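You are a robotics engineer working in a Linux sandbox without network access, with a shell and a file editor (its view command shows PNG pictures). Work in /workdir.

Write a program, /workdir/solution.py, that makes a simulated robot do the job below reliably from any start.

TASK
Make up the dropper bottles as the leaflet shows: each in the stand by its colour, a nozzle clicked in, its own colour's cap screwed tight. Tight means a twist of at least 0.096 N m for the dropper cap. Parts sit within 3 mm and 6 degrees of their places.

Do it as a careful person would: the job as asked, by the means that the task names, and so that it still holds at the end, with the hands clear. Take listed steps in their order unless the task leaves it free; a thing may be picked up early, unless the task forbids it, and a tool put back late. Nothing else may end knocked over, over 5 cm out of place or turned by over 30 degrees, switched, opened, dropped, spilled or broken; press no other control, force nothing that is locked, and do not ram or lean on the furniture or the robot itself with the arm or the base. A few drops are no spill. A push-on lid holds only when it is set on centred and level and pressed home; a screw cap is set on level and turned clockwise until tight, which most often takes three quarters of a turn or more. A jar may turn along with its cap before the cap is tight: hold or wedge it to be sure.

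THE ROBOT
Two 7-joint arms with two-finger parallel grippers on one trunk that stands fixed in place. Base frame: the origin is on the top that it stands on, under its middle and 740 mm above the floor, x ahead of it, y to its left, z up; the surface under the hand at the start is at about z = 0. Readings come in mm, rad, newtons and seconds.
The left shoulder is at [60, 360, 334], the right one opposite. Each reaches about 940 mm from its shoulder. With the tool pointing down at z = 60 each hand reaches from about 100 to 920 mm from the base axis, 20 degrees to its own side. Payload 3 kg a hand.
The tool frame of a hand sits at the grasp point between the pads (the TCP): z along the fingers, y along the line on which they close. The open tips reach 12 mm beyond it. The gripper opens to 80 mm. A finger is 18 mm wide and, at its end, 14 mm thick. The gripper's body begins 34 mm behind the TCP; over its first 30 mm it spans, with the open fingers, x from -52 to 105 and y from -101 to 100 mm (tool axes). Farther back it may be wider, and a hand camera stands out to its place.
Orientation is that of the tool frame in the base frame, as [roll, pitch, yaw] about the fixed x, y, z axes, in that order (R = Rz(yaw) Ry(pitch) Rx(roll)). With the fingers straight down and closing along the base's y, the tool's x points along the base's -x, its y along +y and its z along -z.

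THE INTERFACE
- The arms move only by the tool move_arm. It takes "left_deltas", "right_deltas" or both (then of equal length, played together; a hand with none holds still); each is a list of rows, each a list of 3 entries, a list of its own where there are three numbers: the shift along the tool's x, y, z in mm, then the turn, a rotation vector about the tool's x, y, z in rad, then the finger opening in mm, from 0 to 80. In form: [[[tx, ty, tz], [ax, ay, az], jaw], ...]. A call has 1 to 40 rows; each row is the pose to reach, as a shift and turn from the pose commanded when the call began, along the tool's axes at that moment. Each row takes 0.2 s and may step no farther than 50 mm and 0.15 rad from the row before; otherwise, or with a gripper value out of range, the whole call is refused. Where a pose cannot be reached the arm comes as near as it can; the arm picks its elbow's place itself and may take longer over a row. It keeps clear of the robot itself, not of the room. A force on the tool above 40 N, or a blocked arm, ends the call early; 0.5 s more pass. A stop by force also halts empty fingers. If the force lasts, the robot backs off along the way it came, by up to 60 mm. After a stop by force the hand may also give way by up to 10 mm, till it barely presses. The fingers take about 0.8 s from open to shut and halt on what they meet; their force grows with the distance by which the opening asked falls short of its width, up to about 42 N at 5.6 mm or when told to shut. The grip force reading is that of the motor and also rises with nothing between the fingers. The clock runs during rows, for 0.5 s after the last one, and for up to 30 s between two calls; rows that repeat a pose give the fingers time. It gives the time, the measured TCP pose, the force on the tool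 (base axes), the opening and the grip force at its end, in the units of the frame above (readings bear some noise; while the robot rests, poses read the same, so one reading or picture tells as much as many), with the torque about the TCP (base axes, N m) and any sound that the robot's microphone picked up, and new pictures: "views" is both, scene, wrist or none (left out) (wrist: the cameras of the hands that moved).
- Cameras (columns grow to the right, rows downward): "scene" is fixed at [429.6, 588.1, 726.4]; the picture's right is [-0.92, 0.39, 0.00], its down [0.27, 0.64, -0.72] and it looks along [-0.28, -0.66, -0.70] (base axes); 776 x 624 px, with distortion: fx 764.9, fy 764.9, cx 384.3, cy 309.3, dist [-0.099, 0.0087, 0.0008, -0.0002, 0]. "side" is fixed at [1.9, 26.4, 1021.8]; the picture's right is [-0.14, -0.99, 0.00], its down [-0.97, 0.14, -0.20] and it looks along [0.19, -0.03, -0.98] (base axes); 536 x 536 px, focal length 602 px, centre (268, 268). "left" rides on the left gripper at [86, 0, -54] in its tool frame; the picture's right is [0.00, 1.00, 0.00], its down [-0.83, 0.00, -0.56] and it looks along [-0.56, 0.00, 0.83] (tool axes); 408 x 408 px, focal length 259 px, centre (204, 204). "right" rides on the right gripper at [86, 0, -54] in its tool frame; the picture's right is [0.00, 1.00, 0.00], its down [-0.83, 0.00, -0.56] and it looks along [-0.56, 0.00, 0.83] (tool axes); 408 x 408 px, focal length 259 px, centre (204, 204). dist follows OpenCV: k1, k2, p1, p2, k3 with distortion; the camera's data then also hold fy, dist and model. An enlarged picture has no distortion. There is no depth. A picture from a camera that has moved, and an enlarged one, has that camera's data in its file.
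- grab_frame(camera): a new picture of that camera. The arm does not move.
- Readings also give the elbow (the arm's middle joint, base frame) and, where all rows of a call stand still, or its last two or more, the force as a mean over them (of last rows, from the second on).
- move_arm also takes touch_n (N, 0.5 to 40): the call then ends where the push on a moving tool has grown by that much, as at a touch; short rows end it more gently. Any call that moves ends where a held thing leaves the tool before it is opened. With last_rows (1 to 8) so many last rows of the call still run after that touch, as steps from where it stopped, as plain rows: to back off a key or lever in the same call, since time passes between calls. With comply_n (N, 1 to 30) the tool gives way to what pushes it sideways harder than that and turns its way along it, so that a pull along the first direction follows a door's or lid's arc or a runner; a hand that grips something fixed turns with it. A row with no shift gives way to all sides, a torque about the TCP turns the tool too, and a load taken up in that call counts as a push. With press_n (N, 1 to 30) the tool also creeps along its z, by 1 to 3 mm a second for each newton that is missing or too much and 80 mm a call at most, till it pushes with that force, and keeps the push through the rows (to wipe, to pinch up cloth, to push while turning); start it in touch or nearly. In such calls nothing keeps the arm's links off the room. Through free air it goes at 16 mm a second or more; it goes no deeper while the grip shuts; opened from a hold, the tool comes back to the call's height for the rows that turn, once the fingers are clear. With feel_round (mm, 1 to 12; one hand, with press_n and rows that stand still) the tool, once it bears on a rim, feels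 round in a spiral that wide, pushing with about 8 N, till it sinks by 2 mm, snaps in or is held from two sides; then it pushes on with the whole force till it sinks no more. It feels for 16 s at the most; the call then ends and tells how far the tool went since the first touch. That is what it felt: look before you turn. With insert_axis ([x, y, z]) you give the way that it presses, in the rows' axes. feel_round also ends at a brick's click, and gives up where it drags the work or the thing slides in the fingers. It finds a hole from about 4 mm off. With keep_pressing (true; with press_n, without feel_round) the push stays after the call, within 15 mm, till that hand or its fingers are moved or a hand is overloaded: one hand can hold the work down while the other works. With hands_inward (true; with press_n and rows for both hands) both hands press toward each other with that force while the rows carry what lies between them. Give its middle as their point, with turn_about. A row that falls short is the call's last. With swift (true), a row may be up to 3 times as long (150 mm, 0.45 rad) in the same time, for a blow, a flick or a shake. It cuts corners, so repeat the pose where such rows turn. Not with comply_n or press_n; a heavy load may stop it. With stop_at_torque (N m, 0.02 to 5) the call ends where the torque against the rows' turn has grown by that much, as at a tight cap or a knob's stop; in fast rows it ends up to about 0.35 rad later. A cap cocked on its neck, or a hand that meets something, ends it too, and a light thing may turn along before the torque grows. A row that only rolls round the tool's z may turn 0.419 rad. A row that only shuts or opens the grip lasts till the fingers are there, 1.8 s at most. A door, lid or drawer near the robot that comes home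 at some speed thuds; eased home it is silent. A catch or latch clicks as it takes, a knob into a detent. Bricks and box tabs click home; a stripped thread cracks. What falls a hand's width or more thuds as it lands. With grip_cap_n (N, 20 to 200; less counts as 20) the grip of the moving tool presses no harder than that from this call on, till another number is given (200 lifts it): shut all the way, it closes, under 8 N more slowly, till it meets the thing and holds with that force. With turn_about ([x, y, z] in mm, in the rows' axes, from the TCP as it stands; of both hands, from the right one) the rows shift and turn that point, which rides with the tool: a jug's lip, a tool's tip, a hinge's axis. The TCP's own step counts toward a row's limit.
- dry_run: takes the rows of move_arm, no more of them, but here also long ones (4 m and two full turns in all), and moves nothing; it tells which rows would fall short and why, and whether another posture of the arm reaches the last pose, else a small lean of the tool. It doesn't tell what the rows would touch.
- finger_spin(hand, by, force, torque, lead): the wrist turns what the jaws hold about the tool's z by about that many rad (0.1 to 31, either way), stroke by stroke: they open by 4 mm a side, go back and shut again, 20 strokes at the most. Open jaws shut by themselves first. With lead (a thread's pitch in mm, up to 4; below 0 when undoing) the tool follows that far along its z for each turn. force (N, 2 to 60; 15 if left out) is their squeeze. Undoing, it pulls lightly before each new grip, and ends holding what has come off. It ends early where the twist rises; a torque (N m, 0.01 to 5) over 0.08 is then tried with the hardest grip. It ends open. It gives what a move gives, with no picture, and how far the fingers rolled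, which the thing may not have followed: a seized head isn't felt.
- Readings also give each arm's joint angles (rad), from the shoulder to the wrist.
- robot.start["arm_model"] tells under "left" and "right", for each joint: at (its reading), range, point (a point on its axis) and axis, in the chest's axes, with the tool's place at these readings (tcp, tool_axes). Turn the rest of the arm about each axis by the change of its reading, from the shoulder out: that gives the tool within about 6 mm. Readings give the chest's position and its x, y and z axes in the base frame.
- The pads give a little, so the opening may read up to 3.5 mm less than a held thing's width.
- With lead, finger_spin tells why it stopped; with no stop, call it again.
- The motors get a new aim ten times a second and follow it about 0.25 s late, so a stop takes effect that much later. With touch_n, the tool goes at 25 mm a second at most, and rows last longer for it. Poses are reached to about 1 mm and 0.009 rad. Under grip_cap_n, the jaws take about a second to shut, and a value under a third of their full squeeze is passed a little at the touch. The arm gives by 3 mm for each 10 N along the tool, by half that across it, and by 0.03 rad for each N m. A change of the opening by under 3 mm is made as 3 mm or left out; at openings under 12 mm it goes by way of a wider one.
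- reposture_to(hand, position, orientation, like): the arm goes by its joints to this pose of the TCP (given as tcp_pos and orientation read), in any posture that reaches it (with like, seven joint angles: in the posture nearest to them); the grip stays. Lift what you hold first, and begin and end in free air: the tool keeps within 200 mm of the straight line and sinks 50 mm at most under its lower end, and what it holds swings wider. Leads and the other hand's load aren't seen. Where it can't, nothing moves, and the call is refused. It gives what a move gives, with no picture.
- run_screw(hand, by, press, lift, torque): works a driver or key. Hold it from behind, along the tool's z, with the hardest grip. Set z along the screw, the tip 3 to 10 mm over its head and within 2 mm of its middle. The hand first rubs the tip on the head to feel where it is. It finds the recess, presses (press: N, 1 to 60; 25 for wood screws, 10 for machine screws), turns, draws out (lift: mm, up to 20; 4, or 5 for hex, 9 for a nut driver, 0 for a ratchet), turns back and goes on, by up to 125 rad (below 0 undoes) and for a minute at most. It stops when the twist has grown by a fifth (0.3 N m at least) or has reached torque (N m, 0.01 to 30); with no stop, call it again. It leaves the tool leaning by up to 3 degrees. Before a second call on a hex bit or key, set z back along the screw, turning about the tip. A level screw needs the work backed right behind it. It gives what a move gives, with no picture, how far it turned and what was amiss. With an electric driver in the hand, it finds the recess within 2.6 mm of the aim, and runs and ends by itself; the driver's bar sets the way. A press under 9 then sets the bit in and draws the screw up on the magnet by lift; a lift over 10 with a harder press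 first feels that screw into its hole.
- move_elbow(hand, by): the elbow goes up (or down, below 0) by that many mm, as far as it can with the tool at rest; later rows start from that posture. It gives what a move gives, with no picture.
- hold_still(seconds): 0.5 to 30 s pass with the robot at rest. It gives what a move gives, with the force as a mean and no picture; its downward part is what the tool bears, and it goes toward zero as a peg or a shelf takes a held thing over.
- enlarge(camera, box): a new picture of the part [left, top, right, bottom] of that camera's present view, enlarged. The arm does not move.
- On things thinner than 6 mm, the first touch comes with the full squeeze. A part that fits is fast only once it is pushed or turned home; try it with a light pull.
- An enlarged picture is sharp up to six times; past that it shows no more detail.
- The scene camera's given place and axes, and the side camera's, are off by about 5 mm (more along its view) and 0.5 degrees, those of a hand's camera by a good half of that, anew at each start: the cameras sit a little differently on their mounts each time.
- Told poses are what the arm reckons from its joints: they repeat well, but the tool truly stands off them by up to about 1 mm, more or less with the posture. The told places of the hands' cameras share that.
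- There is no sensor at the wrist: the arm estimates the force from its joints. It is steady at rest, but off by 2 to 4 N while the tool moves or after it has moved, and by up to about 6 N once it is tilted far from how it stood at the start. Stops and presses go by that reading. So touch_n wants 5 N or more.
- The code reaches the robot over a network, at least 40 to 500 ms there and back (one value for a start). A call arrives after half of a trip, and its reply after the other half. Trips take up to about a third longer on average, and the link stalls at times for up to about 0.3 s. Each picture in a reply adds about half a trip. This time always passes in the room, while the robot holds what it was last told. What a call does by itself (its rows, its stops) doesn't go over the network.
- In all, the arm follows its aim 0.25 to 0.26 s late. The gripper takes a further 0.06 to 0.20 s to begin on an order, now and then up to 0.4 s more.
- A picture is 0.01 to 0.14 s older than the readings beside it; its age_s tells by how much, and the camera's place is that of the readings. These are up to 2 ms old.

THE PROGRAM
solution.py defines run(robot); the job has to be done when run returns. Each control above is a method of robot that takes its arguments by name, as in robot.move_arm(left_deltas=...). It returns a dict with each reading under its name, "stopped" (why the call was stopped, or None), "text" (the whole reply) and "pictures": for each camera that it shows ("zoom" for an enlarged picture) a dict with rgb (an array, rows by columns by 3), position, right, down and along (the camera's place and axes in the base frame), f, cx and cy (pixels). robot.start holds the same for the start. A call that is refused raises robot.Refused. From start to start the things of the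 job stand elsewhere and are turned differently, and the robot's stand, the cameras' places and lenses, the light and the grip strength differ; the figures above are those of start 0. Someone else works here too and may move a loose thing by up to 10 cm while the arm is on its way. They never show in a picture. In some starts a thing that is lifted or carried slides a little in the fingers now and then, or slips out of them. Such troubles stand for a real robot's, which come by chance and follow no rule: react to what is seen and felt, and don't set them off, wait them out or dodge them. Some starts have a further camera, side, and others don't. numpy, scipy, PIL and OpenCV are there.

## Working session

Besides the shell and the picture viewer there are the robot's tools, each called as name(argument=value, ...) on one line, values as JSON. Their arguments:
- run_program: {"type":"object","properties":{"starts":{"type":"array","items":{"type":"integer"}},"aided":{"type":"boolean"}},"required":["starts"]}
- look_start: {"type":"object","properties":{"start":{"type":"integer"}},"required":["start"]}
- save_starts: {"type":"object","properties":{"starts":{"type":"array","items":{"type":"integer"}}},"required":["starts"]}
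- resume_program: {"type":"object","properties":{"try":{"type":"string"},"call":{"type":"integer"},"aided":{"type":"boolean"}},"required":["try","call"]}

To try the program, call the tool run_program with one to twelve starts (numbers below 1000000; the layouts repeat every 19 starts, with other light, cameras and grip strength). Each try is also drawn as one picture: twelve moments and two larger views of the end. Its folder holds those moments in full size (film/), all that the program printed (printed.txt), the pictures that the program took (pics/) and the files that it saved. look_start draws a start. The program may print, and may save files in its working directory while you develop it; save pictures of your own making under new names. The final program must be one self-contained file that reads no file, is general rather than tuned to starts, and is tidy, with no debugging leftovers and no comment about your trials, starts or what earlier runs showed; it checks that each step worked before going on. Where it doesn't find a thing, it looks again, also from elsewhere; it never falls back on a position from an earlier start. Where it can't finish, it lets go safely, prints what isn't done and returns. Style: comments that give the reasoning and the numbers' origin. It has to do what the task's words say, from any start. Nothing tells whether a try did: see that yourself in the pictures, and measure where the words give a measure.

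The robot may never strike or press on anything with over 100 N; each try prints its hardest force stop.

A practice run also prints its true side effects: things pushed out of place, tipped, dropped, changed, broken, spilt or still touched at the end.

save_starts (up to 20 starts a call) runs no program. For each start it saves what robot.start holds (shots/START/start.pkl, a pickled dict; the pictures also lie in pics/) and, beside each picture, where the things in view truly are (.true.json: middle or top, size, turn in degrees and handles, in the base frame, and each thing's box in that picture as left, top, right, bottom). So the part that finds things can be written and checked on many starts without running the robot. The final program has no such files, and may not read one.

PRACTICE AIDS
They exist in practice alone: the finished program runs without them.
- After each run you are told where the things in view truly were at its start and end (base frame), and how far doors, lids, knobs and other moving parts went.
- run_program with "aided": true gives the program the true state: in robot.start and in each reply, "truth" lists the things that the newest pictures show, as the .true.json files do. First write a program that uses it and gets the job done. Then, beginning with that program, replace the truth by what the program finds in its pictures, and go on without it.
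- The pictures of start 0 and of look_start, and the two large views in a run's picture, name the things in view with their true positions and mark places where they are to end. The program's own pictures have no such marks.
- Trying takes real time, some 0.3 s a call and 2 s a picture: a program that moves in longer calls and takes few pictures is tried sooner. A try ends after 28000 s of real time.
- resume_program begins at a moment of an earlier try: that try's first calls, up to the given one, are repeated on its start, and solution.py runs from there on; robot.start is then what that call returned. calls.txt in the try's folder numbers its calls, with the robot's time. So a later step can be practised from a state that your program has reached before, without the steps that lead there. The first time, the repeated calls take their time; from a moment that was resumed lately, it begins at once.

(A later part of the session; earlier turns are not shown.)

```bash
cd /workdir && cat src/p7_job.py | head -330
```

```text
# ---------------------------------------------------------------- the job

GRIP = 20.          # N: the least that can be asked; it holds every part, and does not squash the thin cap
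FIRM_GRIP = 32.     # N: lets the pads give a cap well over the twist at which they stop
THREAD_PITCH = 3.
CAP_CLEAR = 36.     # an opening that leaves 5 mm on each side of a cap
TOUCH = 10.         # N: well over the 2 to 4 N by which the force reading drifts
GIVE = 0.3          # mm by which the arm gives for each N along the tool
TWIST = 0.3         # N m: three times what counts as tight, and clear of the torque reading's noise
# Poses for looking over the table (x, y on the arm's own side, z, tilt); the second pair if the first is not enough.
LOOKOUTS = (((350, 360, 400, 0.55), (350, 80, 400, 0.42)), ((450, 240, 400, 0.65), (270, -30, 340, 0.4)))


class Job:
    def __init__(self, robot):
        readings = dict(robot.start, whole=robot.start['pictures'])
        self.arms = [Arm(robot, name, readings) for name in ('left', 'right')]
        self.table = Table()
        self.failures = []      # tool poses at which a grasp has failed
        self.pending = None     # the colour whose next part may be on its seat, but is not known to be home

    # ------------------------------------------------------------ getting about

    def other(self, arm):
        return self.arms[arm is self.arms[0]]

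    def idle(self, arm):
        """The other arm's blocks while it waits at home."""
        return self.other(arm).blocks(self.other(arm).home)

    def travel(self, arm, goal):
        if np.abs(goal - arm.joints).max() < 0.05:
            return
        other = self.other(arm)
        blocks = self.table.blocks() + other.blocks(other.joints) + (other.held.blocks() if other.load else [])
        legs, level = route(arm, goal, blocks)
        for joints, tools in legs:
            if level:
                arm.follow(tools)
            else:
                arm.repose(joints)

    def park(self, arm):
        self.travel(arm, arm.home)

    def clear(self):
        """From any state: both hands empty and at home."""
        for arm in self.arms:
            arm.load = arm.load if arm.opening > 3 else None
            arm.withdraw()
        for arm in sorted(self.arms, key=lambda arm: bool(arm.load)):
            if arm.load:
                self.put_down(arm)
            if self.table.leaflet is None and arm.tool[2, 3] < 390:     # nothing is known yet: straight up, over all
                arm.move(shift(-20, 0, 400 - arm.tool[2, 3]) @ arm.tool)
            self.park(arm)

    # ------------------------------------------------------------ looking

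    def survey(self):
        views = []
        for lookouts in LOOKOUTS:
            for arm in self.arms:
                for x, y, z, tilt in lookouts:
                    self.travel(arm, arm.chain.solve([pointing_down(x, arm.side * y, z, tilt)])[0][0])
                    if arm.mount is MOUNT:
                        arm.calibrate()
                    arm.grip(80)
                    views.append(arm.panorama())
                self.park(arm)
            try:
                self.table.read(views)
            except Trouble:
                if lookouts is LOOKOUTS[-1]:
                    raise
                continue
            if self.pending:
                self.resume(self.pending)
            if not self.table.missing():
                return

    def measure_fixtures(self, arm, part):
        """Where the fingers will pass close by the stand or the holder, the survey is not exact enough."""
        for thing in self.table.fixtures:
            if thing.blocks()[0].distance(part.middle) < 40:
                blocks = blocks_of(self.table.things(thing))
                thing.place, _ = fit([arm.look(part.middle, 70)], thing.shape, thing.place, (2, 2, 0, 0, 0, 0.02), 3, blocks)

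    def measure_resting(self, part, views, radius=8):
        """Fit a resting part to the views of an approach. The newest has to show it, since it may have been moved."""
        blocks = blocks_of(self.table.things(part))
        found = refit(views, part, blocks)
        match = score(views[-1:], found, blocks)
        if len(views) == 1:     # from close by, it may turn out to rest in another way
            better, other = identify(views, part.kind, part.colour, part.middle, self.table.fixtures, radius)
            if better > match + 0.08:
                match, found = better, other
        if match < MATCH - 0.1:
            raise Trouble(f'the {part} is no longer where it was')
        turned = part.kind == 'cap' and found.axis @ part.axis < 0     # its outline is the same both ways round
        part.place, part.leans = found.place @ turn(Y * np.pi * turned), found.leans
        if part.kind == 'cap':
            part.place = right_way_round(views, part)

    def measure_held(self, holder, views):
        """Fit the holder's load. The pads fix it along their y, but it may have slid or swung between them."""
        part, axes = holder.held, holder.tool[:3, :3]
        blocks = finger_blocks(holder.tool, holder.opening)
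        best = 0, None
        for x, z, swing in [(0, 0, 0), *itertools.product((0, -4, 4), (0, -5, 5), (0, -0.2, 0.2))]:
            start = holder.tool @ shift(x, 0, z) @ turn(Y * swing) @ inverse(holder.load[1])
            place, match = fit(views, part.shape, start, (3, 1, 3, 0.02, 0.1, 0.02), 3, blocks, axes)
            best = max(best, (match, place), key=first)
            if match > 0.7:
                break
        if best[0] < 0.4:
            raise Trouble(f'the {part} is not to be seen in the {holder.name} hand')
        return best[1]

    def measure_seat(self, arm, kind, colour):
        """Where a part has to go: by the stand for a bottle, else by the bottle's neck or its nozzle."""
        seat, stand = self.table.seat(kind, colour), self.table.stand
        if kind == 'bottle':
            views = [arm.look(stand.middle, 125), arm.look(seat[:3, 3] + (0, 0, STAND_HEIGHT), 50)]
            place, match = fit(views, STAND, stand.place, reach=5, blocks=blocks_of(self.table.things(stand) + [arm.held]))
            if match < 0.4:
                raise Trouble('the stand is no longer where it was')
            stand.place = place
            return self.table.seat(kind, colour)
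        below = STEPS[STEPS.index(kind) - 1]
        place = self.look_at_seat(arm, below, colour, self.table.seat(below, colour), 3, 0)
        if place is None:
            raise Trouble(f'the {colour} {below} is no longer in its place')
        return shift(*place[:2, 3] - seat[:2, 3]) @ seat

    def look_at_seat(self, arm, kind, colour, seat, aside, over):
        """The pose of a part that may be so far beside and over its seat; None if it does not show there."""
        shape = NECK if kind == 'bottle' else SHAPES[kind]
        blocks = blocks_of(self.table.things(colour) + ([arm.held] if arm.load else []))
        if kind == 'nozzle':
            blocks.append(post(seat, NECK_RADIUS, -20, 0))
        view = arm.look(carry(seat, shape.middle + Z * over / 2), shape.radius + 8 + over / 2)
        place, match = max((fit([view], shape, shift(z=z) @ seat, (aside, aside, over, 0, 0, 0), 3, blocks)
                            for z in range(0, over + 1, 4)), key=lambda found: found[1])
        return place if match > 0.42 else None

    def look_at_cap(self, arm, colour):
        """The pose of the cap between the open fingers; None unless it stands upright and clear of both pads."""
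        upright, gap = arm.tool @ inverse(top_hold('cap')), arm.opening / 2 - CAP_RADIUS
        view = arm.look(upright[:3, 3], CAP.radius + 14)
        blocks = blocks_of(self.table.things(colour)) + finger_blocks(arm.tool, arm.opening)
        best = 0, None
        for z, y in itertools.product((0, -4, 4), (0, -gap, gap)):      # it may hang on a pad and tip the bottle
            start = upright @ shift(0, y, z) @ turn(-X * y / 100)
            place, match = fit([view], CAP, start, (3, 3, 3, 0.02, 0.02, 0), 3, blocks)
            best = max(best, (match, place), key=first)
            if best[0] > 0.7 and y == gap:
                break
        match, place = best
        x, y, _ = carry(inverse(arm.tool) @ place, (0, 0, TOP_GRASP['cap'][0]))
        return place if match > 0.5 and abs(y) < gap - 1.8 and abs(x) < 5 else None

    # ------------------------------------------------------------ choosing what to do

    def ways(self, part, uses, table):
        """The ways in which either arm can take a part, cheapest first. What has failed costs more, twice is out."""
        options, found = grasps(part, uses), []
        for arm in self.arms:
            for way in ways_to_take(arm, part, options, table.blocks(part) + self.idle(arm)):
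                gaps = (apart(part.place @ way.grasp.hold, tool) for tool in self.failures)
                failed = sum(far < 10 and angle < 0.3 for far, angle in gaps)
                if failed < 2:
                    found.append(way._replace(cost=way.cost + 3 * failed))
        return sorted(found, key=first)

    def seating(self, arm, kind, hold, colour):
        blocks = self.table.filled(kind).blocks(colour) + self.idle(arm)
        return way_to_seat(arm, kind, hold, self.table.seat(kind, colour), blocks)

    def direct(self, part, table):
        """The best way to put a part in without setting it down between: cost, way and colour; or None."""
        best = np.inf, None, None
        ways = self.ways(part, DIRECT, table)
        for colour in self.table.takers(part):
            for way in ways:
                if way.cost + 1 > best[0]:
                    break
                fitter, hold = ((way.arm, way.grasp.hold) if way.grasp.use == 'fit' else
                                (self.other(way.arm), top_hold(part.kind)))
                best = min(best, (way.cost + self.seating(fitter, part.kind, hold, colour)[0], way, colour), key=first)
        return best if best[0] < np.inf else None

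    def advance(self):
        """Do the next thing. Parts in tight spots are moved out first, while the stand is still empty."""
        table = self.table
        kind = STEPS[min(table.stage.values())]
        for part in table.parts:
            if not self.direct(part, table.filled(part.kind)) and self.relocate(part):
                return
        due = [part for part in table.parts if part.kind == kind]
        if not due:
            raise Trouble(f'no loose {kind} is to be seen')
        plans = [(*plan, part) for part in due if (plan := self.direct(part, table))]
        if plans:
            _, way, colour, part = min(plans, key=first)
            self.take(part, way)
            self.put_in(way.arm if way.grasp.use == 'fit' else self.hand_over(way.arm, colour), colour)
            return
        for part in sorted(table.parts, key=lambda part: np.linalg.norm(part.middle - due[0].middle)):
            if self.relocate(part):     # the parts are in each other's way
                return
        self.failures.clear()
        raise Trouble(f'there is no way to take the {due[0]}')

    # ------------------------------------------------------------ handling parts

    def take(self, part, way):
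        """Go in along the fingers and look three times on the way; grip the part and lift it."""
        arm, grasp, views = way.arm, way.grasp, []
        goal = part.place @ grasp.hold
        self.failures.append(goal)      # struck off again if all goes well
        self.park(self.other(arm))
        self.travel(arm, way.joints)
        arm.grip(grasp.opening)
        arm.exit = arm.tool
        self.measure_fixtures(arm, part)
        for back in (STANDOFF, 45, 16):
            arm.move(goal @ shift(z=-back), 20, touch_n=TOUCH)
            views.append(arm.look(part.middle, part.shape.radius + 5 + back / 10))
            self.measure_resting(part, views)
            alike = [option for option in grasps(part, [grasp.use])
                     if abs(option.opening - arm.jaw) < 1.5 and apart(part.place @ option.hold, goal)[1] < 0.12]
            ways = ways_to_take(arm, part, alike, self.table.blocks(part) + self.idle(arm))
            if not ways:
                raise Changed(f'the {part} cannot be taken as planned')
            grasp = min(ways, key=first).grasp
            goal = part.place @ grasp.hold
        arm.settle(goal @ shift(z=-10), touch_n=TOUCH)
        arm.settle(goal, touch_n=TOUCH)
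        self.close(arm, part, grasp.width if grasp.use in DIRECT else None)
        self.table.parts.remove(part)
        arm.load, arm.exit = (part, grasp.hold), shift(z=LIFT) @ goal
        arm.withdraw()
        arm.rest()
        self.failures.pop()

    def close(self, arm, part, width):
        """Grip a part. The pads give, so the opening reads up to 3.5 mm less than its width."""
        opening = arm.jaw
        arm.grip(0, GRIP)
        if arm.opening < 4 or (width and not width - 3.5 < arm.opening < width + 1.5):
            arm.grip(opening)
            raise Trouble(f'the {arm.name} hand did not get hold of the {part}')

    def release(self, arm):
        arm.load = None
        arm.grip(arm.opening + 10)

    def lower(self, arm, goal):
        """Lower the load until it touches, or to 3 mm under the goal. Gives the height left over the goal."""
        stopped = arm.play(arm.line(shift(z=-3) @ goal, 4), touch_n=8)['stopped']
        arm.rest()
        if not stopped:     # take the push out, or the hand would sink once it opens
            arm.play([shift(z=max(arm.tool[2, 3] - goal[2, 3] + 3, 0)) @ arm.tool])
        return arm.tool[2, 3] - goal[2, 3]

    def good_place(self, arm, part, hold, opening):
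        """A free place from which the part can later be put in, with the posture over it; or None."""
        later = self.table.filled(part.kind)
        later.parts = [other for other in self.table.parts if other is not part]
        for place, joints in itertools.islice(ways_to_put(arm, part, hold, opening, later.blocks() + self.idle(arm)), 48):
            plan = self.direct(part.at(place).laid_flat() if part.leans else part.at(place), later)
            if plan and plan[0] < 6:
                return place, joints
        return None

    def relocate(self, part):
        """Move a part to a good place. False if there is no way to."""
        ways = self.ways(part, ANY, self.table)
        for way in ways[:1] + [way for way in ways if way.arm is not ways[0].arm][:1] + ways[4:20:6]:
            if self.good_place(way.arm, part, way.grasp.hold, way.grasp.opening):
                self.take(part, way)
                self.put_down(way.arm)
                return True
        return False

    def put_down(self, arm):
        """Set the load down as it rested before, and look where it has come to rest."""
        part, hold = arm.load
        self.park(self.other(arm))
        found = (self.good_place(arm, part, hold, arm.opening + 12)
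                 or next(ways_to_put(arm, part, hold, arm.opening + 12, self.table.blocks() + self.idle(arm)), None))
        if not found:
            raise Trouble(f'there is no free place for the {part}')
        place, joints = found
        self.travel(arm, joints)
        self.lower(arm, place @ hold)
        self.release(arm)
        arm.exit = arm.tool @ shift(z=-STANDOFF)
        arm.withdraw()
        part = part.at(place)
        self.table.parts.append(part)
        self.measure_resting(part, [arm.look(part.middle, part.shape.radius + 30)], 25)

    def hand_over(self, giver, colour):
        """The other hand takes the load by its top, again with three looks on the way in. Gives that hand."""
        taker, part = self.other(giver), giver.load[0]
        near = giver.tool[:3, 3], self.table.seat(part.kind, colour)[:3, 3]
        giving, taking, hold = meeting(giver, taker, near, self.table.blocks())
        width, views = TOP_GRASP[part.kind][1], []
        self.travel(giver, giving)
        taker.grip(width + 12)
        self.travel(taker, taking)
        taker.exit = taker.tool
        for back in (STANDOFF, 45, 16):
            taker.move(giver.held.place @ hold @ shift(z=-back), 20, touch_n=TOUCH)
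            views.append(taker.look(giver.held.middle, part.shape.radius + 5 + back / 10))
            giver.load = part, inverse(self.measure_held(giver, views)) @ giver.tool
        taker.settle(giver.held.place @ hold @ shift(z=-10), touch_n=TOUCH)
        taker.settle(giver.held.place @ hold, touch_n=TOUCH)
        self.close(taker, part, width)
        self.release(giver)
        taker.load = part.at(shift(*taker.tool[:2, 3])), hold       # from now on it would be set down upright
        for arm in (taker, giver):
            arm.exit = arm.tool @ shift(z=-60)
        taker.withdraw()
        giver.withdraw()
        self.park(giver)
        return taker
```

```bash
cd /workdir && cat src/p7_job.py | tail -n +331
```

```text
    # ------------------------------------------------------------ putting parts in

    def put_in(self, arm, colour):
        part, hold = arm.load
        kind, self.pending = part.kind, colour
        cost, spin, joints = self.seating(arm, kind, hold, colour)
        if not np.isfinite(cost):
            raise Trouble(f'the {arm.name} arm cannot bring the {part} to its seat')
        self.travel(arm, joints)
        for attempt in range(4):
            hold = inverse(self.measure_held(arm, [arm.look(arm.held.middle, part.shape.radius + 8)])) @ arm.tool
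            arm.load = part, hold
            seat = self.measure_seat(arm, kind, colour)
            goal = seat @ spin @ hold
            arm.exit = shift(z=HOVER[kind]) @ goal
            arm.settle(shift(z=ENTRY[kind]) @ goal, touch_n=TOUCH)
            if attempt >= 2:    # it has missed twice by sight alone
                arm.step([shift()] * 10, press_n=8, feel_round=3)
            if kind == 'nozzle':
                entered = self.press(arm)
            else:               # a cap rests on its thread 8 mm over its seat, or on the nozzle's flange, which centres it
                entered = self.lower(arm, shift(z=8 * (kind == 'cap')) @ goal) < 8
            if entered:
                self.release(arm)
                self.finish(arm, kind, colour, seat)
                return
            arm.withdraw()
        raise Trouble(f'the {part} does not go in')

    def press(self, arm):
        """Push a nozzle down in steps of 2 mm, with the fingertips on its flange. False if it has not entered.

        It snaps in from 3 mm over its seat. On the neck's rim it stays over 5 mm, and then 30 N is enough.
        """
        idle, arm.sounds = arm.force[2], ''
        for _ in range(30):
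            stopped = arm.play([shift(z=-2) @ arm.tool])['stopped']
            arm.rest()
            push, height = arm.force[2] - idle, arm.tool[2, 3] - TIP - FLANGE_HEIGHT - MOUTH
            home = 'snap' in arm.sounds or height < 1
            if stopped or push > (20 if home else 30 if height > 5 else 45):
                break
        arm.play([shift(z=GIVE * max(push, 0)) @ arm.tool])
        return home or height <= 5

    def screw(self, arm, colour, seat):
        """Screw a cap on, stroke by stroke. Gives its pose once it is tight, all the way down and clear of the pads."""
        blocks = self.table.blocks(colour) + self.idle(arm)
        tight, peels, turned, lowest = False, 0, 0., np.inf
        for _ in range(30):
            arm.grip(CAP_CLEAR)
            place = self.look_at_cap(arm, colour)
            if place is None:
                if peels == 6:
                    raise Trouble(f'the {colour} cap does not stand free between the fingers')
                tight, peels = False, peels + 1
                self.peel(arm, peels, blocks)
                continue
            height = place[2, 3] - seat[2, 3]
            if tight and height < 1.2:
                return place
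            if height < lowest - 0.8:
                turned, lowest = 0., height
            elif turned > 4 * np.pi:    # a thread takes within one turn
                break
            back = free_roll(arm, blocks)[0]
            across = (arm.tool @ turn(-Z * back))[:3, 0]
            arm.roll(-back)
            arm.settle(aimed(place[:3, 3] + Z * TOP_GRASP['cap'][0], -Z, across), touch_n=TOUCH)
            self.close(arm, 'cap', 2 * CAP_RADIUS)
            span = free_roll(arm, blocks)[1]
            # The height is good to half a mm, which is 1 rad of the thread.
            tight, turned = self.twist(arm, span, 2 * np.pi * height / THREAD_PITCH - 1), turned + span
        arm.grip(CAP_CLEAR)
        raise Trouble(f'the {colour} cap does not go down on its thread')

    def twist(self, arm, span, free):
        """Turn the cap by span at most, slowly after the free angle. True if the twist stops it twice at one angle.

        The square pocket keeps the bottle from turning; pressing down keeps the stand from turning.
        A stop takes effect a quarter of a second late, and a single one may be a jerk of the joints.
        """
        start, stop, done, firm = arm.joints[6], None, 0., False
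        for _ in range(16):
            stride, end = (0.2, min(free, span)) if done < min(free, span) - 0.2 else (0.03, span)
            count = min(int((end - done) / stride), 37)
            if count < 1:
                break
            if stride < 0.2 and not firm and done > free - 0.2:
                arm.grip(0, FIRM_GRIP)
                firm = True
            rolls = np.r_[0, 0, 0, np.arange(1, count + 1) * stride]
            stopped = arm.step([turn(Z * roll) for roll in rolls], stop_at_torque=TWIST, press_n=16 if firm else 8)['stopped']
            before, done = done, arm.chain.sense * (arm.joints[6] - start)
            if stopped and 'torque grew' in stopped:
                if stop is not None and done - stop < 0.12:
                    return True
                stop = done
            elif stopped or done - before < rolls[-1] / 2:
                break
        arm.step([shift(z=-GIVE * max(arm.force[2], 0))])
        return False

    def peel(self, arm, attempt, blocks):
        """Free a pad on which the cap has caught: press the bottle into its pocket and shear sideways.

        The bottle tips by 7 mm before it bears on the pocket; the rest of the way builds up 15 to 25 N.
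        A quarter turn of the open fingers then sets it upright again.
        """
        tool, slide = arm.tool, (17 if attempt < 3 else 21) * (-1) ** attempt
        way = np.vstack([np.linspace(start, end, count + 1)[1:] for start, end, count in (
            ((0, 0, 0), (0, 0, 8), 3), ((0, 0, 8), (slide, 0, 8), 10), ((slide, 0, 8), (0, 0, 0), 5))])
        if arm.step([shift(*point) for point in way])['stopped']:
            arm.move(tool, 4)
        back = min(free_roll(arm, blocks)[0], np.pi / 2)
        arm.roll(-back)
        arm.roll(back)

    def finish(self, arm, kind, colour, seat):
        """With the open hand round a part on its seat: finish the step, draw back and see that the part is home."""
        if kind == 'cap':
            seat = shift(*self.screw(arm, colour, seat)[:2, 3] - seat[:2, 3]) @ seat
        arm.withdraw()
        place = self.look_at_seat(arm, kind, colour, seat, 1.5 if kind == 'bottle' else 0.7, 4)
        # One view tells the height to 1.7 mm; a nozzle that has not clicked in stands over 3 mm high.
        if place is None or abs(place[2, 3] - seat[2, 3]) > 2.6:
            raise Trouble(f'the {colour} {kind} is not home')
        self.table.stage[colour] += 1
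        self.pending = None

    def resume(self, colour):
        """After trouble, a part that is not on the table may be on its seat: look, and finish it there."""
        kind = STEPS[self.table.stage[colour]]
        if (kind, None if kind == 'nozzle' else colour) in self.table.missing():
            hold, (_, width) = top_hold(kind), TOP_GRASP[kind]
            cost, spin, joints, arm = min(((*self.seating(arm, kind, hold, colour), arm) for arm in self.arms), key=first)
            if not np.isfinite(cost):
                raise Trouble(f'neither arm reaches the seat of the {colour} {kind}')
            arm.grip(width + 14)
            self.travel(arm, joints)
            seat = self.table.seat(kind, colour)
            place = self.look_at_seat(arm, kind, colour, seat, 2, 16)
            if place is not None:
                seat, arm.exit = shift(*place[:2, 3] - seat[:2, 3]) @ seat, arm.tool
                if kind != 'bottle':
                    arm.settle(place @ spin @ hold, touch_n=TOUCH)
                if kind == 'nozzle':
                    self.close(arm, kind, width)
                    self.press(arm)
                    self.release(arm)
                self.finish(arm, kind, colour, seat)
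            self.park(arm)
        self.pending = None

    def work(self):
        self.clear()
        self.survey()
        changes = 0
        for _ in range(24):     # nine parts, some of them moved first
            if not self.table.wanted():
                return
            try:
                self.advance()
            except Changed as change:
                changes += 1
                if changes > 4:
                    raise
                print(f'{change}; planning anew')
                self.clear()
        raise Trouble('the work does not get on')


def run(robot):
    job = Job(robot)
    attempts = Counter()        # by the number of parts that are left
    while job.table.wanted() and attempts[len(job.table.wanted())] < 5:
        attempts[len(job.table.wanted())] += 1
        try:
            job.work()
        except Trouble as trouble:
            print(f'{trouble}; looking again')
    for _ in range(3):
        try:
            job.clear()
            break
        except Trouble as trouble:
            print(trouble)
    left = [f'{colour} {kind}' for colour in COLOURS for kind in STEPS[job.table.stage[colour]:]]
    print('Not done: ' + ', '.join(left) if left else 'All three bottles are made up.')
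```

```bash
cd /workdir && cat src/p4_arm.py
```

```text
# ---------------------------------------------------------------- the arms

TIP = 12.                 # the fingertips reach this far beyond the TCP
FINGER_HALF = 9.          # half a finger's width
PALM = -34.               # where the gripper's body begins


def finger_points(openings):
    """For each opening, the fingers' surface in the tool frame: 14 mm thick at the tip, about 26 mm at the root."""
    finger = np.vstack([corners(np.linspace(-FINGER_HALF, FINGER_HALF, 4),
                                np.linspace(0, np.interp(z, (PALM, -6, TIP), (26, 15.5, 14)), 3), [z])
                        for z in (TIP, 7, 1, -6, -14, -24)])
    finger = finger + np.reshape(openings, (-1, 1, 1)) / 2 * Y
    return np.concatenate([finger, finger * (1, -1, 1)], 1)


# The rest of the hand, by its least and greatest corners in the tool frame; together they have the told spans.
HAND_BOXES = np.array([((-32, -101, -100), (32, 101, PALM)),    # body
                       ((-52, -45, -72), (-32, 45, -39)),       # the block on its back
                       ((50, -22, -88), (106, 22, -44))])       # camera
HAND_POINTS = np.vstack([corners(*[np.linspace(low[k], high[k], int((high[k] - low[k]) / 16) + 2) for k in (0, 1)],
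                                 (low[2], high[2])) for low, high in HAND_BOXES])
WRIST_BALLS = np.array([(0, 0, -135, 60), (0, 0, -175, 62), (0, 0, -225, 60)], float)    # x, y, z, radius
FOREARM_BALLS = ((0., 85), (0.25, 80), (0.5, 70), (0.75, 70), (1., 85))    # share of the way to the elbow, radius
BASES = [post(shift(60, y), 80, 0, 330) for y in (-360, 360)]              # the columns under the shoulders


class Chain:
    """An arm's kinematics, for many postures at once."""

    def __init__(self, model, chest):
        self.zero = np.array(model['at'])
        self.low, self.high = np.array(model['range']).T
        self.points = carry(chest, model['point'])
        self.axes = np.array([unit(chest[:3, :3] @ axis) for axis in model['axis']])
        self.tool = chest @ aimed(model['tcp'], model['tool_axes'][2], model['tool_axes'][0])
        self.sense = np.sign(self.axes[6] @ self.tool[:3, 2])       # the two arms' last joints turn opposite ways

    def roll_left(self, joints):
        """How far the last joint lets the tool roll back, and on (clockwise, seen along the fingers)."""
        return (joints[..., 6] - self.low[6], self.high[6] - joints[..., 6])[::int(self.sense)]

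    def forward(self, joints):
        """Tool poses, and a point and the direction of each joint's axis."""
        place = np.tile(np.eye(4), (len(joints), 1, 1))
        points, axes = [], []
        for point, axis, angles in zip(self.points, self.axes, (joints - self.zero).T):
            points.append(place[:, :3, :3] @ point + place[:, :3, 3])
            axes.append(place[:, :3, :3] @ axis)
            cross = np.cross(np.eye(3), axis)
            place[:, :3, :3] @= (np.eye(3) + np.sin(angles)[:, None, None] * cross
                                 + (1 - np.cos(angles))[:, None, None] * (cross @ cross))
            place[:, :3, 3] = points[-1] - place[:, :3, :3] @ point
        return place @ self.tool, np.stack(points, 1), np.stack(axes, 1)

    def solve(self, goals, seeds=None):
        """Postures for the goals by damped least squares, and which of them truly get there.

        Without seeds the search starts elbow up and facing the goal, and the last joint is wrapped into its range.
        """
        goals = np.asarray(goals)
        if seeds is None:
            wrist = goals[:, :2, 3] - 200 * goals[:, :2, 2] - self.points[0, :2]
            joints = np.tile([0, 0, 0, 2.2, 0, 1., 0], (len(goals), 1))
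            joints[:, 0] = np.arctan2(wrist[:, 1], wrist[:, 0]) * np.sign(self.axes[0, 2])
        else:
            joints = np.broadcast_to(seeds, (len(goals), 7)).copy()
        low, high = self.low + 0.06, self.high - 0.06
        middle = (low + high) / 2
        for count in range(36 if seeds is None else 16):
            tools, points, axes = self.forward(joints)
            errors = np.c_[(goals[:, :3, 3] - tools[:, :3, 3]) / 300,
                           rotation_of(goals[:, :3, :3] @ tools[:, :3, :3].transpose(0, 2, 1))]
            slopes = np.concatenate([np.cross(axes, tools[:, None, :3, 3] - points) / 300, axes], 2)
            loose = seeds is None and count < 12
            # The spare freedom keeps the elbow up and the joints off their stops.
            drift = 0.3 * (np.clip(joints, low + 0.3, high - 0.3) - joints)
            drift[:, 2] -= 0.15 * joints[:, 2]
            drift[:, 6] *= not loose
            wanted = errors - np.einsum('nji,nj->ni', slopes, drift)
            gram = slopes.transpose(0, 2, 1) @ slopes + 1e-4 * np.eye(6)
            step = drift + (slopes @ np.linalg.solve(gram, wanted[..., None]))[..., 0]
            joints = joints + step / np.maximum(np.abs(step).max(1, keepdims=True) / 0.5, 1)
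            if loose:
                joints[:, 6] = (joints[:, 6] - middle[6] + np.pi) % (2 * np.pi) + middle[6] - np.pi
            joints[:, :7 - loose] = np.clip(joints, low, high)[:, :7 - loose]
        return joints, np.linalg.norm(errors, axis=1) < 0.006

    def balls(self, joints):
        """Centres and radii of the balls that wrap wrist and forearm."""
        tools, points, _ = self.forward(joints)
        wrist = WRIST_BALLS[:, :3] @ tools[:, :3, :3].transpose(0, 2, 1) + tools[:, None, :3, 3]
        shares, radii = np.array(FOREARM_BALLS).T
        forearm = points[:, 5, None] + shares[:, None] * (points[:, 3] - points[:, 5])[:, None]
        return np.concatenate([wrist, forearm], 1), np.r_[WRIST_BALLS[:, 3], radii]


def clearance(points, blocks, radii=0., enough=40.):
    """For each set of points, the least distance to the blocks (enough at most)."""
    room = np.full(len(points), enough)
    middles = (points.min(1) + points.max(1)) / 2
    extents = np.linalg.norm(points.max(1) - middles, axis=1) + np.max(radii)
    for block in blocks:
        near = block.distance(middles) < extents + room
        if near.any():
            room[near] = np.minimum(room[near], (block.distance(points[near]) - radii).min(1))
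    return room


def placed(tools, points):
    tools = np.asarray(tools)
    return points @ tools[:, :3, :3].transpose(0, 2, 1) + tools[:, None, :3, 3]


def finger_blocks(tool, opening):
    """Each finger as its end, and its thicker root."""
    return [Block(tool @ shift(0, side * (opening / 2 + half), z), (FINGER_HALF, half, length))
            for side in (-1, 1) for half, z, length in ((7.5, 3, 9), (13, -20, 14))]


def hand_blocks(tool, opening):
    return finger_blocks(tool, opening) + [Block(tool @ shift(*(low + high) / 2), (high - low) / 2)
                                           for low, high in HAND_BOXES] + [post(tool, 50, -270, -100)]


def pointing_down(x, y, z, tilt):
    """A tool pose with the fingers closing along y and tilted toward the robot, so that the camera looks down."""
    return shift(x, y, z) @ turn(Y * (np.pi + tilt))


class Arm:
    """One arm with its gripper and camera. Both arms share the dict of the latest readings."""

    def __init__(self, robot, name, readings):
        self.robot, self.name, self.readings = robot, name, readings
        self.side = 1 if name == 'left' else -1
        axes = readings['chest axes']
        self.chain = Chain(readings['arm_model'][name], aimed(readings['chest position'], axes[2], axes[0]))
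        self.base = BASES[self.side > 0]
        self.home = self.chain.solve([pointing_down(340, self.side * 400, 500, 0.3)])[0][0]    # clear of the other arm
        self.mount, self.table = MOUNT, None    # the camera's seat, and the table's colour in its pictures
        self.jaw = 80.                          # the opening asked
        self.load = None                        # the part that it holds, and the tool's pose in that part's frame
        self.exit = None                        # while it is among things: the pose to which it can go straight back
        self.still = False
        self.sounds = ''

    @property
    def tool(self):
        place = shift(*self.readings[self.name + '_tcp_pos'])
        place[:3, :3] = Rotation.from_euler('xyz', self.readings[self.name + '_orientation']).as_matrix()
        return place

    @property
    def joints(self):
        return np.array(self.readings[self.name + '_joint angles'])

    @property
    def opening(self):
        return self.readings[self.name + '_grip_width']

    @property
    def force(self):
        return np.array(self.readings[self.name + '_contact_force'])

    @property
    def held(self):
        part, hold = self.load
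        return part.at(self.tool @ inverse(hold))

    def blocks(self, joints):
        """The whole arm in that posture, for the other arm to miss."""
        tools, points, axes = self.chain.forward(joints[None])
        shoulder, elbow, wrist = points[0, [1, 3, 5]]
        links = [post(aimed(start, end - start), 70, -60, np.linalg.norm(end - start) + 60)
                 for start, end in ((shoulder, elbow), (elbow, wrist))]
        return [self.base, post(aimed(shoulder, axes[0, 1]), 62, -130, 130)] + links + hand_blocks(tools[0], self.opening)

    def call(self, control, **arguments):
        try:
            reply = getattr(self.robot, control)(**arguments)
        except self.robot.Refused as refusal:
            raise Changed(f'the {self.name} arm refuses: {refusal}') from None
        self.readings.update(reply)
        self.still = control == 'hold_still'
        self.sounds += ''.join(line for line in reply['text'].split('\n') if line.startswith('heard'))
        if self.load and self.opening < 3:
            part, self.load = self.load[0], None
            raise Trouble(f'the {part} slipped out of the {self.name} hand')
        return reply

    def rest(self):
        if not self.still:
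            self.call('hold_still', seconds=0.5)

    def step(self, steps, **options):
        """One row for each step from the pose last commanded, which under a force is not the pose reached."""
        rows = [[step[:3, 3].tolist(), rotation_of(step).tolist(), float(self.jaw)] for step in steps]
        return self.call('move_arm', **{self.name + '_deltas': rows}, **options)

    def play(self, poses, **options):
        return self.step(inverse(self.tool) @ np.asarray(poses), **options)

    def line(self, goal, stride):
        """Poses from here to the goal, stride mm a row and turns in proportion (a row may be 50 mm, 0.15 rad)."""
        distance, angle = apart(self.tool, goal)
        count = int(max(distance / stride, angle / min(0.13, stride / 150))) + 1
        return [between(self.tool, goal, (k + 1) / count) for k in range(count)]

    def follow(self, poses, **options):
        """Go through the poses. Trouble if the arm is stopped or falls short."""
        for start in range(0, len(poses), 20):
            reply = self.play(poses[start:start + 20], **options)
            if reply['stopped']:
                raise Trouble(f'the {self.name} arm was stopped: {reply["stopped"]}')
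        distance, angle = apart(self.tool, poses[-1])
        if distance > 12 or angle > 0.08:
            raise Changed(f'the {self.name} arm fell short by {distance:.0f} mm and {angle:.2f} rad')

    def move(self, goal, stride=30., **options):
        self.follow(self.line(goal, stride), **options)

    def settle(self, goal, **options):
        """Go to the goal and take out what the joints' friction leaves, by halves since they move in jerks."""
        self.move(goal, 20, **options)
        for _ in range(4):
            self.rest()
            distance, angle = apart(self.tool, goal)
            if distance < 0.55 and angle < 0.008:
                return
            self.move(between(self.tool, goal, 0.5 if distance < 2 else 1))
        distance, angle = apart(self.tool, goal)
        if distance > 1.5 or angle > 0.03:
            raise Trouble(f'the {self.name} arm cannot get to its place')

    def roll(self, angle):
        """Roll about the tool's z, for which a row may turn 0.419 rad."""
        count = int(abs(angle) / 0.35) + 1
        if self.step([turn(Z * angle * (k + 1) / count) for k in range(count)])['stopped']:
            raise Trouble(f'the {self.name} hand was stopped as it rolled')

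    def withdraw(self):
        if self.exit is not None:
            goal, self.exit = self.exit, None
            self.move(goal, 15)

    def grip(self, opening, force=200):
        self.jaw = opening
        self.step([shift()], grip_cap_n=force)
        self.rest()

    def repose(self, joints):
        """Go by the joints to the last of these postures; in halves, if the robot will not do it in one.

        Near the other arm it may refuse even a short way. Then rows do it, in which it moves its elbow aside.
        """
        tools = self.chain.forward(joints)[0]
        try:
            reply = self.call('reposture_to', hand=self.name, like=joints[-1].tolist(),
                              position=tools[-1, :3, 3].tolist(),
                              orientation=Rotation.from_matrix(tools[-1, :3, :3]).as_euler('xyz').tolist())
        except Changed:
            if len(joints) < 12:
                self.follow(self.line(tools[0], 30) + list(tools[1:]))
            else:
                for half in np.array_split(joints, 2):
                    self.repose(half)
            return
        if reply['stopped']:
            raise Trouble(f'the {self.name} arm was stopped: {reply["stopped"]}')

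    def fingers(self):
        """The two fingers as convex pieces in the base frame, a little enlarged."""
        inner = self.opening / 2
        pieces = [np.r_[corners((-9.3, 9.3), (inner - 1, inner + 14.5), (-6, 10.5)),
                        corners((-7, 7), (inner - 1, inner + 14), [11.7])],
                  np.r_[corners((-9.3, 9.3), (inner + 7, inner + 15.5), [-5]),
                        corners((-11, 11), (inner + 1, inner + 27), [PALM])]]
        return [carry(self.tool, piece * (1, side, 1)) for piece in pieces for side in (-1, 1)]

    def picture(self, point=None, radius=None):
        """The whole picture or an enlarged one round that point (68 px of it at least: six times)."""
        self.rest()
        if point is None:
            return self.robot.grab_frame(camera=self.name)['pictures'][self.name]
        whole = self.readings['whole'][self.name]
        local = carry(inverse(self.tool @ self.mount), point)
        size, scale = np.array(whole['rgb'].shape[1::-1]), whole['f'] / max(local[2], 1)
        half = int(np.clip(radius * scale, 34, size.min() // 2))
        u, v = np.clip(np.round([whole['cx'], whole['cy']] + local[:2] * scale), half, size - half).astype(int).tolist()
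        return self.robot.enlarge(camera=self.name, box=[u - half, v - half, u + half, v + half])['pictures']['zoom']

    def look(self, point=None, radius=None):
        picture = self.picture(point, radius)
        return View(picture, self.tool @ self.mount, self.fingers(), self.table)

    def panorama(self):
        """The whole picture three times enlarged, from nine parts that are matched to it in exposure."""
        whole = self.picture()
        height, width = (size // 3 for size in whole['rgb'].shape[:2])
        tiles = []
        for v, u in itertools.product((0, height, 2 * height), (0, width, 2 * width)):
            tile = self.robot.enlarge(camera=self.name, box=[u, v, u + width, v + height])['pictures']['zoom']
            wanted, got = (cv2.resize(image, (12, 12), interpolation=cv2.INTER_AREA) + 1.
                           for image in (whole['rgb'][v:v + height, u:u + width], tile['rgb']))
            gain = np.median(wanted / got, (0, 1))
            tiles.append(dict(tile, rgb=np.clip(tile['rgb'] * gain + 0.5, 0, 255).astype(np.uint8)))
        rgb = np.vstack([np.hstack([tile['rgb'] for tile in tiles[k:k + 3]]) for k in (0, 3, 6)])
        view = View(dict(tiles[0], rgb=rgb), self.tool @ self.mount, self.fingers(), self.table)
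        if self.table is None:      # most of the strip in front of the robot is bare table
            pixels = view.project(corners(np.arange(150, 400, 10), np.arange(-450, 451, 10), [0]))
            view.table = self.table = [np.median(sample(channel, pixels[view.shows(pixels)]))
                                       for channel in (view.green, view.warm)]
        return view

    def calibrate(self):
        """Find the camera's seat from the fingers, nearly shut and wide open."""
        shots = []
        for opening, spots, radius in ((16, [0], 26), (80, [-47, 47], 15)):
            self.grip(opening)
            shots += [(self.picture(carry(self.tool, (8, y, 2)), radius), self.opening) for y in spots]
        self.mount = calibrate(shots)
```

```bash
cd /workdir && cat src/p5_find.py
```

```text
# ---------------------------------------------------------------- finding things on the table

CELL = 3.       # side of a cell in the plan of the table
MATCH = 0.55    # the least score of a part: true ones reach 0.6 to 0.95, chance likenesses seldom 0.5
PLAN = np.stack(np.meshgrid(np.arange(0, 760, CELL), np.arange(-660, 661, CELL), [0.], indexing='ij'), -1)[:, :, 0]


def plans(views, colour, height):
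    """Each view's likeness map laid on the plan at that height; masked where the view does not show it."""
    layers = []
    for view in views:
        pixels = view.project(PLAN + (0, 0, height))
        layers.append(np.ma.array(sample(cv2.blur(view.likeness(colour), (5, 5)), pixels), mask=~view.shows(pixels)))
    return np.ma.stack(layers)


def oblong(plan, half, angles):
    """Where an oblong with these half sides stands out most from a rim round it: the contrast, and its pose."""
    reach = int(np.hypot(*half) / CELL) + 8
    cells = CELL * corners(*[np.arange(-reach, reach + 1)] * 2, [0]).reshape(2 * reach + 1, -1, 3)
    best = -1, None
    for angle in angles:
        distance = Block(turn(Z * angle), (*half, 1000)).distance(cells)
        inner, rim = (distance < -2) & (distance > -16), (distance > 3) & (distance < 15)
        scores = cv2.filter2D(plan.astype(np.float32), -1, inner / inner.sum() - rim / rim.sum())
        if scores.max() > best[0]:
            best = scores.max(), shift(*PLAN.reshape(-1, 3)[scores.argmax()]) @ turn(Z * angle)
    return best


def covered(blocks, margin):
    """The cells of the plan that lie under these blocks or within the margin of them."""
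    cells = np.zeros(PLAN.shape[:2], bool)
    for block in blocks:
        cells |= block.distance(PLAN + (0, 0, block.place[2, 3])) < margin
    return cells


def peaks(plan, free, count):
    """The plan's clearest spots of a part's size among the free cells. Stripes of 57 mm or more are none."""
    plan = cv2.GaussianBlur(plan.astype(np.float32), (0, 0), 4 / CELL)
    plan = plan - np.maximum(*(cv2.morphologyEx(plan, cv2.MORPH_OPEN, np.ones(line)) for line in ((1, 25), (25, 1))))
    tops = (plan == cv2.dilate(plan, np.ones((9, 9)))) & (plan > 0.12) & free
    return PLAN[tops][np.argsort(-plan[tops])[:count]]


class Clutter:
    """Whatever else is not bare table, as columns as high as the storage box (159 mm); used like a block."""
    HEIGHT = 165.

    def __init__(self, cells):
        cells = cv2.morphologyEx(cells.astype(np.uint8), cv2.MORPH_OPEN,
                                 cv2.getStructuringElement(cv2.MORPH_ELLIPSE, (19, 19)))
        self.distances = CELL * cv2.distanceTransform(1 - cells, cv2.DIST_L2, 5)

    def distance(self, points):
        cells = np.clip(np.round((points[..., :2] - PLAN[0, 0, :2]) / CELL), 0, np.array(PLAN.shape[:2]) - 1).astype(int)
        return np.hypot(self.distances[cells[..., 0], cells[..., 1]], np.maximum(points[..., 2] - self.HEIGHT, 0))


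def find_leaflet(views):
    """The leaflet, from the strip of table that it hides. It faces the robot; the blue lid is no part of it."""
    plan = (plans(views, 'any', 0) - plans(views, 'blue', 0)).min(0).filled(0) * (np.abs(PLAN[..., 1]) < 540)
    contrast, place = oblong(plan, (100, LEAFLET_HALF), np.radians(np.arange(-24, 25, 1.5)))
    if contrast < 0.3:
        raise Trouble('the leaflet is not to be seen')
    place, _ = fit(views, LEAFLET, place @ shift(-100), reach=12)
    return Thing('leaflet', fit(views, LEAFLET, place, reach=4)[0])


def tints(views, points):
    """For each colour, how much of it the views show at these points."""
    shown = [(view, view.project(points)[view.shows(view.project(points))]) for view in views]
    return np.array([np.concatenate([[0]] + [sample(view.likeness(colour), pixels) for view, pixels in shown
                                             if len(pixels)]).mean() for colour in COLOURS])


def find_stand(views, free, known=None):
    """The stand, and the colours of its dots along its x. Its oblong fits two ways round; the dots tell which."""
    plan = (plans(views, 'any', STAND_HEIGHT) - plans(views, 'wood', STAND_HEIGHT)).min(0).filled(0) * free
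    contrast, place = oblong(plan, STAND_HALF, np.radians(np.arange(0, 180, 3)))
    ways = []
    for way in (place, place @ turn(Z * np.pi)):
        way, _ = fit(views, STAND, way, reach=6)
        dots = np.array([tints(views, carry(way, ring(4, STAND_HEIGHT) + (k * PITCH, DOT_Y, 0))) for k in (-1, 0, 1)])
        ways += [(dots[range(3), [COLOURS.index(colour) for colour in order]].min(), order, way)
                 for order in ([known] if known else itertools.permutations(COLOURS))]
    tint, order, place = max(ways, key=first)
    if contrast < 0.4 or tint < 0.15:
        raise Trouble('the stand with its three dots is not to be seen')
    return Thing('stand', fit(views, STAND, place)[0]), order


def find_holder(views, free):
    contrast, place = oblong(plans(views, 'wood', HOLDER_HEIGHT).mean(0).filled(0) * free, HOLDER_HALF,
                             np.radians(np.arange(0, 180, 4)))
    return Thing('holder', fit(views, HOLDER, place, reach=5)[0]) if contrast > 0.4 else None


def attitudes(kind, spot, fixtures):
    """The ways in which a part may rest near a spot: lists of poses, each with whether it leans."""
    around, up = np.arange(24) * np.pi / 12, np.pi / 2
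    gaps = [(thing.blocks()[0].distance(np.r_[spot[:2], 8]), thing) for thing in fixtures]
    levels = [round(2 * thing.middle[2]) for gap, thing in gaps if gap < 0] + [0] * all(gap > -12 for gap, _ in gaps)
    ways = []
    for level in levels:
        turns = {'bottle': ((around[:6], up), (around, 0)), 'cap': ((around[:12], 0), ([0], up)),
                 'nozzle': ((around, NOZZLE_RISE), ([0], up))}[kind]
        ways += [([resting(kind, spot, level, azimuth, rise) for azimuth in azimuths], False) for azimuths, rise in turns]
    if kind == 'nozzle' and HOLDER_HEIGHT in levels:
        ways[1] = [resting(kind, spot, HOLDER_HEIGHT - PLUG_LENGTH, 0, up)], False      # its plug in a hole
    if kind != 'bottle' and any(-12 < gap < 20 for gap, _ in gaps):
        ways += [([resting(kind, spot, 0, azimuth, rise) for azimuth in around], True) for rise in (-0.7, 0.2, 0.6)]
    return ways


def spread_of(thing):
    """How far a resting part may be off its guessed pose: x, y, z and the turns about them."""
    if thing.leans:
        return 30, 30, 5, 0.4, 0.4, 1
    return 30, 30, 0.3, 0.005, 0.005, float(thing.kind == 'bottle' or abs(thing.axis[2]) < 0.9)


def paint(view, thing):
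    """The likeness map of a part. A bottle has white labels and a white neck."""
    white = view.likeness('white')
    if thing.kind == 'nozzle':
        return white
    return np.maximum(view.likeness(thing.colour), white) if thing.kind == 'bottle' else view.likeness(thing.colour)


def seen_in(views, thing, blocks):
    """The views that show most of a part, those that look most steeply on it first."""
    points = carry(thing.place, np.vstack(thing.shape.pieces)[::13])
    good = [view for view in views if (view.shows(view.project(points)) & ~view.hidden(points, blocks)).mean() > 0.7]
    return sorted(good, key=lambda view: -unit(view.eye - thing.middle)[2])


def score(views, thing, blocks):
    """From 0 to 1, the mean of how well a part's area and its outline match the views."""
    area = np.mean([sweep(view, paint(view, thing), thing.shape, [thing.place], 0)[0][0] for view in views])
    return (area + support(views, thing.shape, thing.place, blocks)) / 2


def refit(views, thing, blocks):
    """A resting part fitted anew. One that was taken to lean, but turns out to lie flat, is laid flat."""
    place, _ = fit(views, thing.shape, thing.place, spread_of(thing), 4, blocks)
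    thing = Thing(thing.kind, place, thing.colour, thing.leans)
    flat = thing.laid_flat()
    if thing.leans and angle_between(flat.axis, thing.axis) < 0.12 and abs(flat.middle[2] - thing.middle[2]) < 2:
        return refit(views, flat, blocks)
    return thing


def identify(views, kind, colour, spot, fixtures, radius=14):
    """The best score of such a part near the spot, and the part. Leaning is rare, so it has to match better."""
    blocks = blocks_of(fixtures)
    best = 0, None
    for places, leans in attitudes(kind, spot, fixtures):
        guess = Thing(kind, places[0], colour, leans)
        shown = seen_in(views, guess, blocks if not leans else ())[:3]
        for match, place in sweep(shown[0], paint(shown[0], guess), guess.shape, places, radius)[:2] if shown else ():
            if match > 0.3:
                thing = refit(shown, Thing(kind, place, colour, leans), blocks)
                best = max(best, (score(shown, thing, blocks) - 0.04 * thing.leans, thing), key=first)
    return best


def right_way_round(views, cap):
    """A cap's pose with its z toward the closed end: inside its rim the open end is darker by a fifth or more."""
    votes = 0
    for view, end in itertools.product(views, (-1, 1)):
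        rim, bore = (view.project(carry(cap.place, ring(radius, end * CAP_HALF))) for radius in (11, 4))
        facing = end * cap.axis @ unit(view.eye - cap.middle - end * CAP_HALF * cap.axis)
        if facing > 0.15 and view.shows(rim).all():
            rim, bore = (np.log(np.median(sample(view.rgb, pixels).max(1)) + 8.) for pixels in (rim, bore))
            votes -= end * facing ** 2 * np.clip(rim - bore - 0.2, -0.2, 0.2)
    return cap.place @ turn(Y * np.pi) if votes < 0 else cap.place


def find_parts(views, free, fixtures, wanted):
    """The loose parts: for each (kind, colour) in wanted the best match that no better one overlaps."""
    found = []
    solid = plans(views, 'any', 14).min(0).filled(0)
    for colour in COLOURS:
        for spot in peaks(solid * plans(views, colour, 14).mean(0).filled(0), free, 4):
            found += [identify(views, kind, colour, spot, fixtures) for kind in ('bottle', 'cap')
                      if (kind, colour) in wanted]
    if ('nozzle', None) in wanted:
        white = np.max([plans(views, 'white', height).mean(0).filled(0) for height in (8, 22)], 0)
        free = free & ~covered(blocks_of(thing for match, thing in found if match > MATCH), 4)
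        found += [identify(views, 'nozzle', None, spot, fixtures) for spot in peaks(white, free, 12)]
    parts, wanted = [], list(wanted)
    for match, thing in sorted(found, key=first, reverse=True):
        if (match > MATCH and (thing.kind, thing.colour) in wanted
                and all(block.distance(thing.middle) > 3 for block in blocks_of(parts))):
            wanted.remove((thing.kind, thing.colour))
            if thing.kind == 'cap':
                thing.place = right_way_round(views, thing)
            parts.append(thing)
    return parts


STEPS = ('bottle', 'nozzle', 'cap')
# Height of each part's origin over the table when it is in place. A tight cap's rim is 12.8 mm under the mouth.
MOUTH = POCKET_FLOOR + BOTTLE_HEIGHT
SEAT_HEIGHT = {'bottle': POCKET_FLOOR, 'nozzle': MOUTH, 'cap': MOUTH - 12.8 + CAP_HALF}
# The robot's mast, which leans back, with its foot and bracket; and the mounting plates of the arms.
ROBOT = [post(shift(z=100) @ turn(-0.15 * Y), 24, 0, 1000), post(shift(), 54, 0, 75), Block(shift(-20, 0, 86), (96, 31, 19)),
         Block(shift(20, 360), (85, 98, 25), 30), Block(shift(20, -360), (85, 98, 25), 30)]


class Table:
    """What is where, and how many of the steps each colour has had."""

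    def __init__(self):
        self.leaflet = self.clutter = self.stand = self.holder = self.dots = None
        self.parts = []
        self.stage = dict.fromkeys(COLOURS, 0)

    @property
    def fixtures(self):
        return [thing for thing in (self.stand, self.holder) if thing]

    def seat(self, kind, colour):
        return self.stand.place @ shift((self.dots.index(colour) - 1) * PITCH, POCKET_Y, SEAT_HEIGHT[kind])

    def things(self, *but):
        """All things on the table, but for these and for those in the pockets of these colours."""
        fitted = [Thing(kind, self.seat(kind, colour), colour) for colour in COLOURS if colour not in but
                  for kind in STEPS[:self.stage[colour]]]
        return [thing for thing in self.fixtures + fitted + self.parts if thing not in but]

    def blocks(self, *but):
        return ROBOT + ([self.clutter] + blocks_of([self.leaflet] + self.things(*but)) if self.leaflet else [])

    def filled(self, kind):
        """The table as it will be when all parts of that kind are in place, without the loose parts."""
        table = copy.copy(self)
        table.parts, table.stage = [], dict.fromkeys(COLOURS, STEPS.index(kind) + 1)
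        return table

    def takers(self, part):
        """The colours that still need this part."""
        return [colour for colour in COLOURS if part.colour in (colour, None) and part.kind in STEPS[self.stage[colour]:]]

    def wanted(self):
        return [(kind, None if kind == 'nozzle' else colour) for colour in COLOURS for kind in STEPS[self.stage[colour]:]]

    def missing(self):
        """The parts that are still needed, but have not been found."""
        return list(Counter(self.wanted()) - Counter((part.kind, part.colour) for part in self.parts))

    def read(self, views):
        """Take everything anew from views of the whole table."""
        leaflet = find_leaflet(views)
        behind = covered([Block(leaflet.place @ shift(200), (200, LEAFLET_HALF, 1))], 8)
        robot = covered(ROBOT[1:] + BASES, 4)
        free = ~behind & ~robot & (PLAN[..., 0] < leaflet.place[0, 3] + 200)
        self.stand, self.dots = find_stand(views, free, self.dots)
        self.holder = find_holder(views, free)
        # The table shows through the box's walls, so the box counts by its lid.
        cells = (plans(views, 'any', 0).min(0).filled(1) > 0.4) & ~behind & ~robot & ~covered(blocks_of(self.fixtures), 8)
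        self.leaflet, self.clutter = leaflet, Clutter(cells | (plans(views, 'blue', 155).min(0).filled(0) > 0.4))
        free &= (self.clutter.distances > 9) & ~covered(self.stand.blocks(), 2)
        before, self.parts = self.parts, find_parts(views, free, self.fixtures, self.wanted())
        for k, part in enumerate(self.parts):   # what has not moved keeps its pose, which may come from a closer look
            for old in before:
                along = part.axis @ old.axis
                if (str(old) == str(part) and np.linalg.norm(old.middle - part.middle) < 2.5
                        and (abs(along) if part.kind == 'cap' else along) > 0.99):
                    self.parts[k] = old
```

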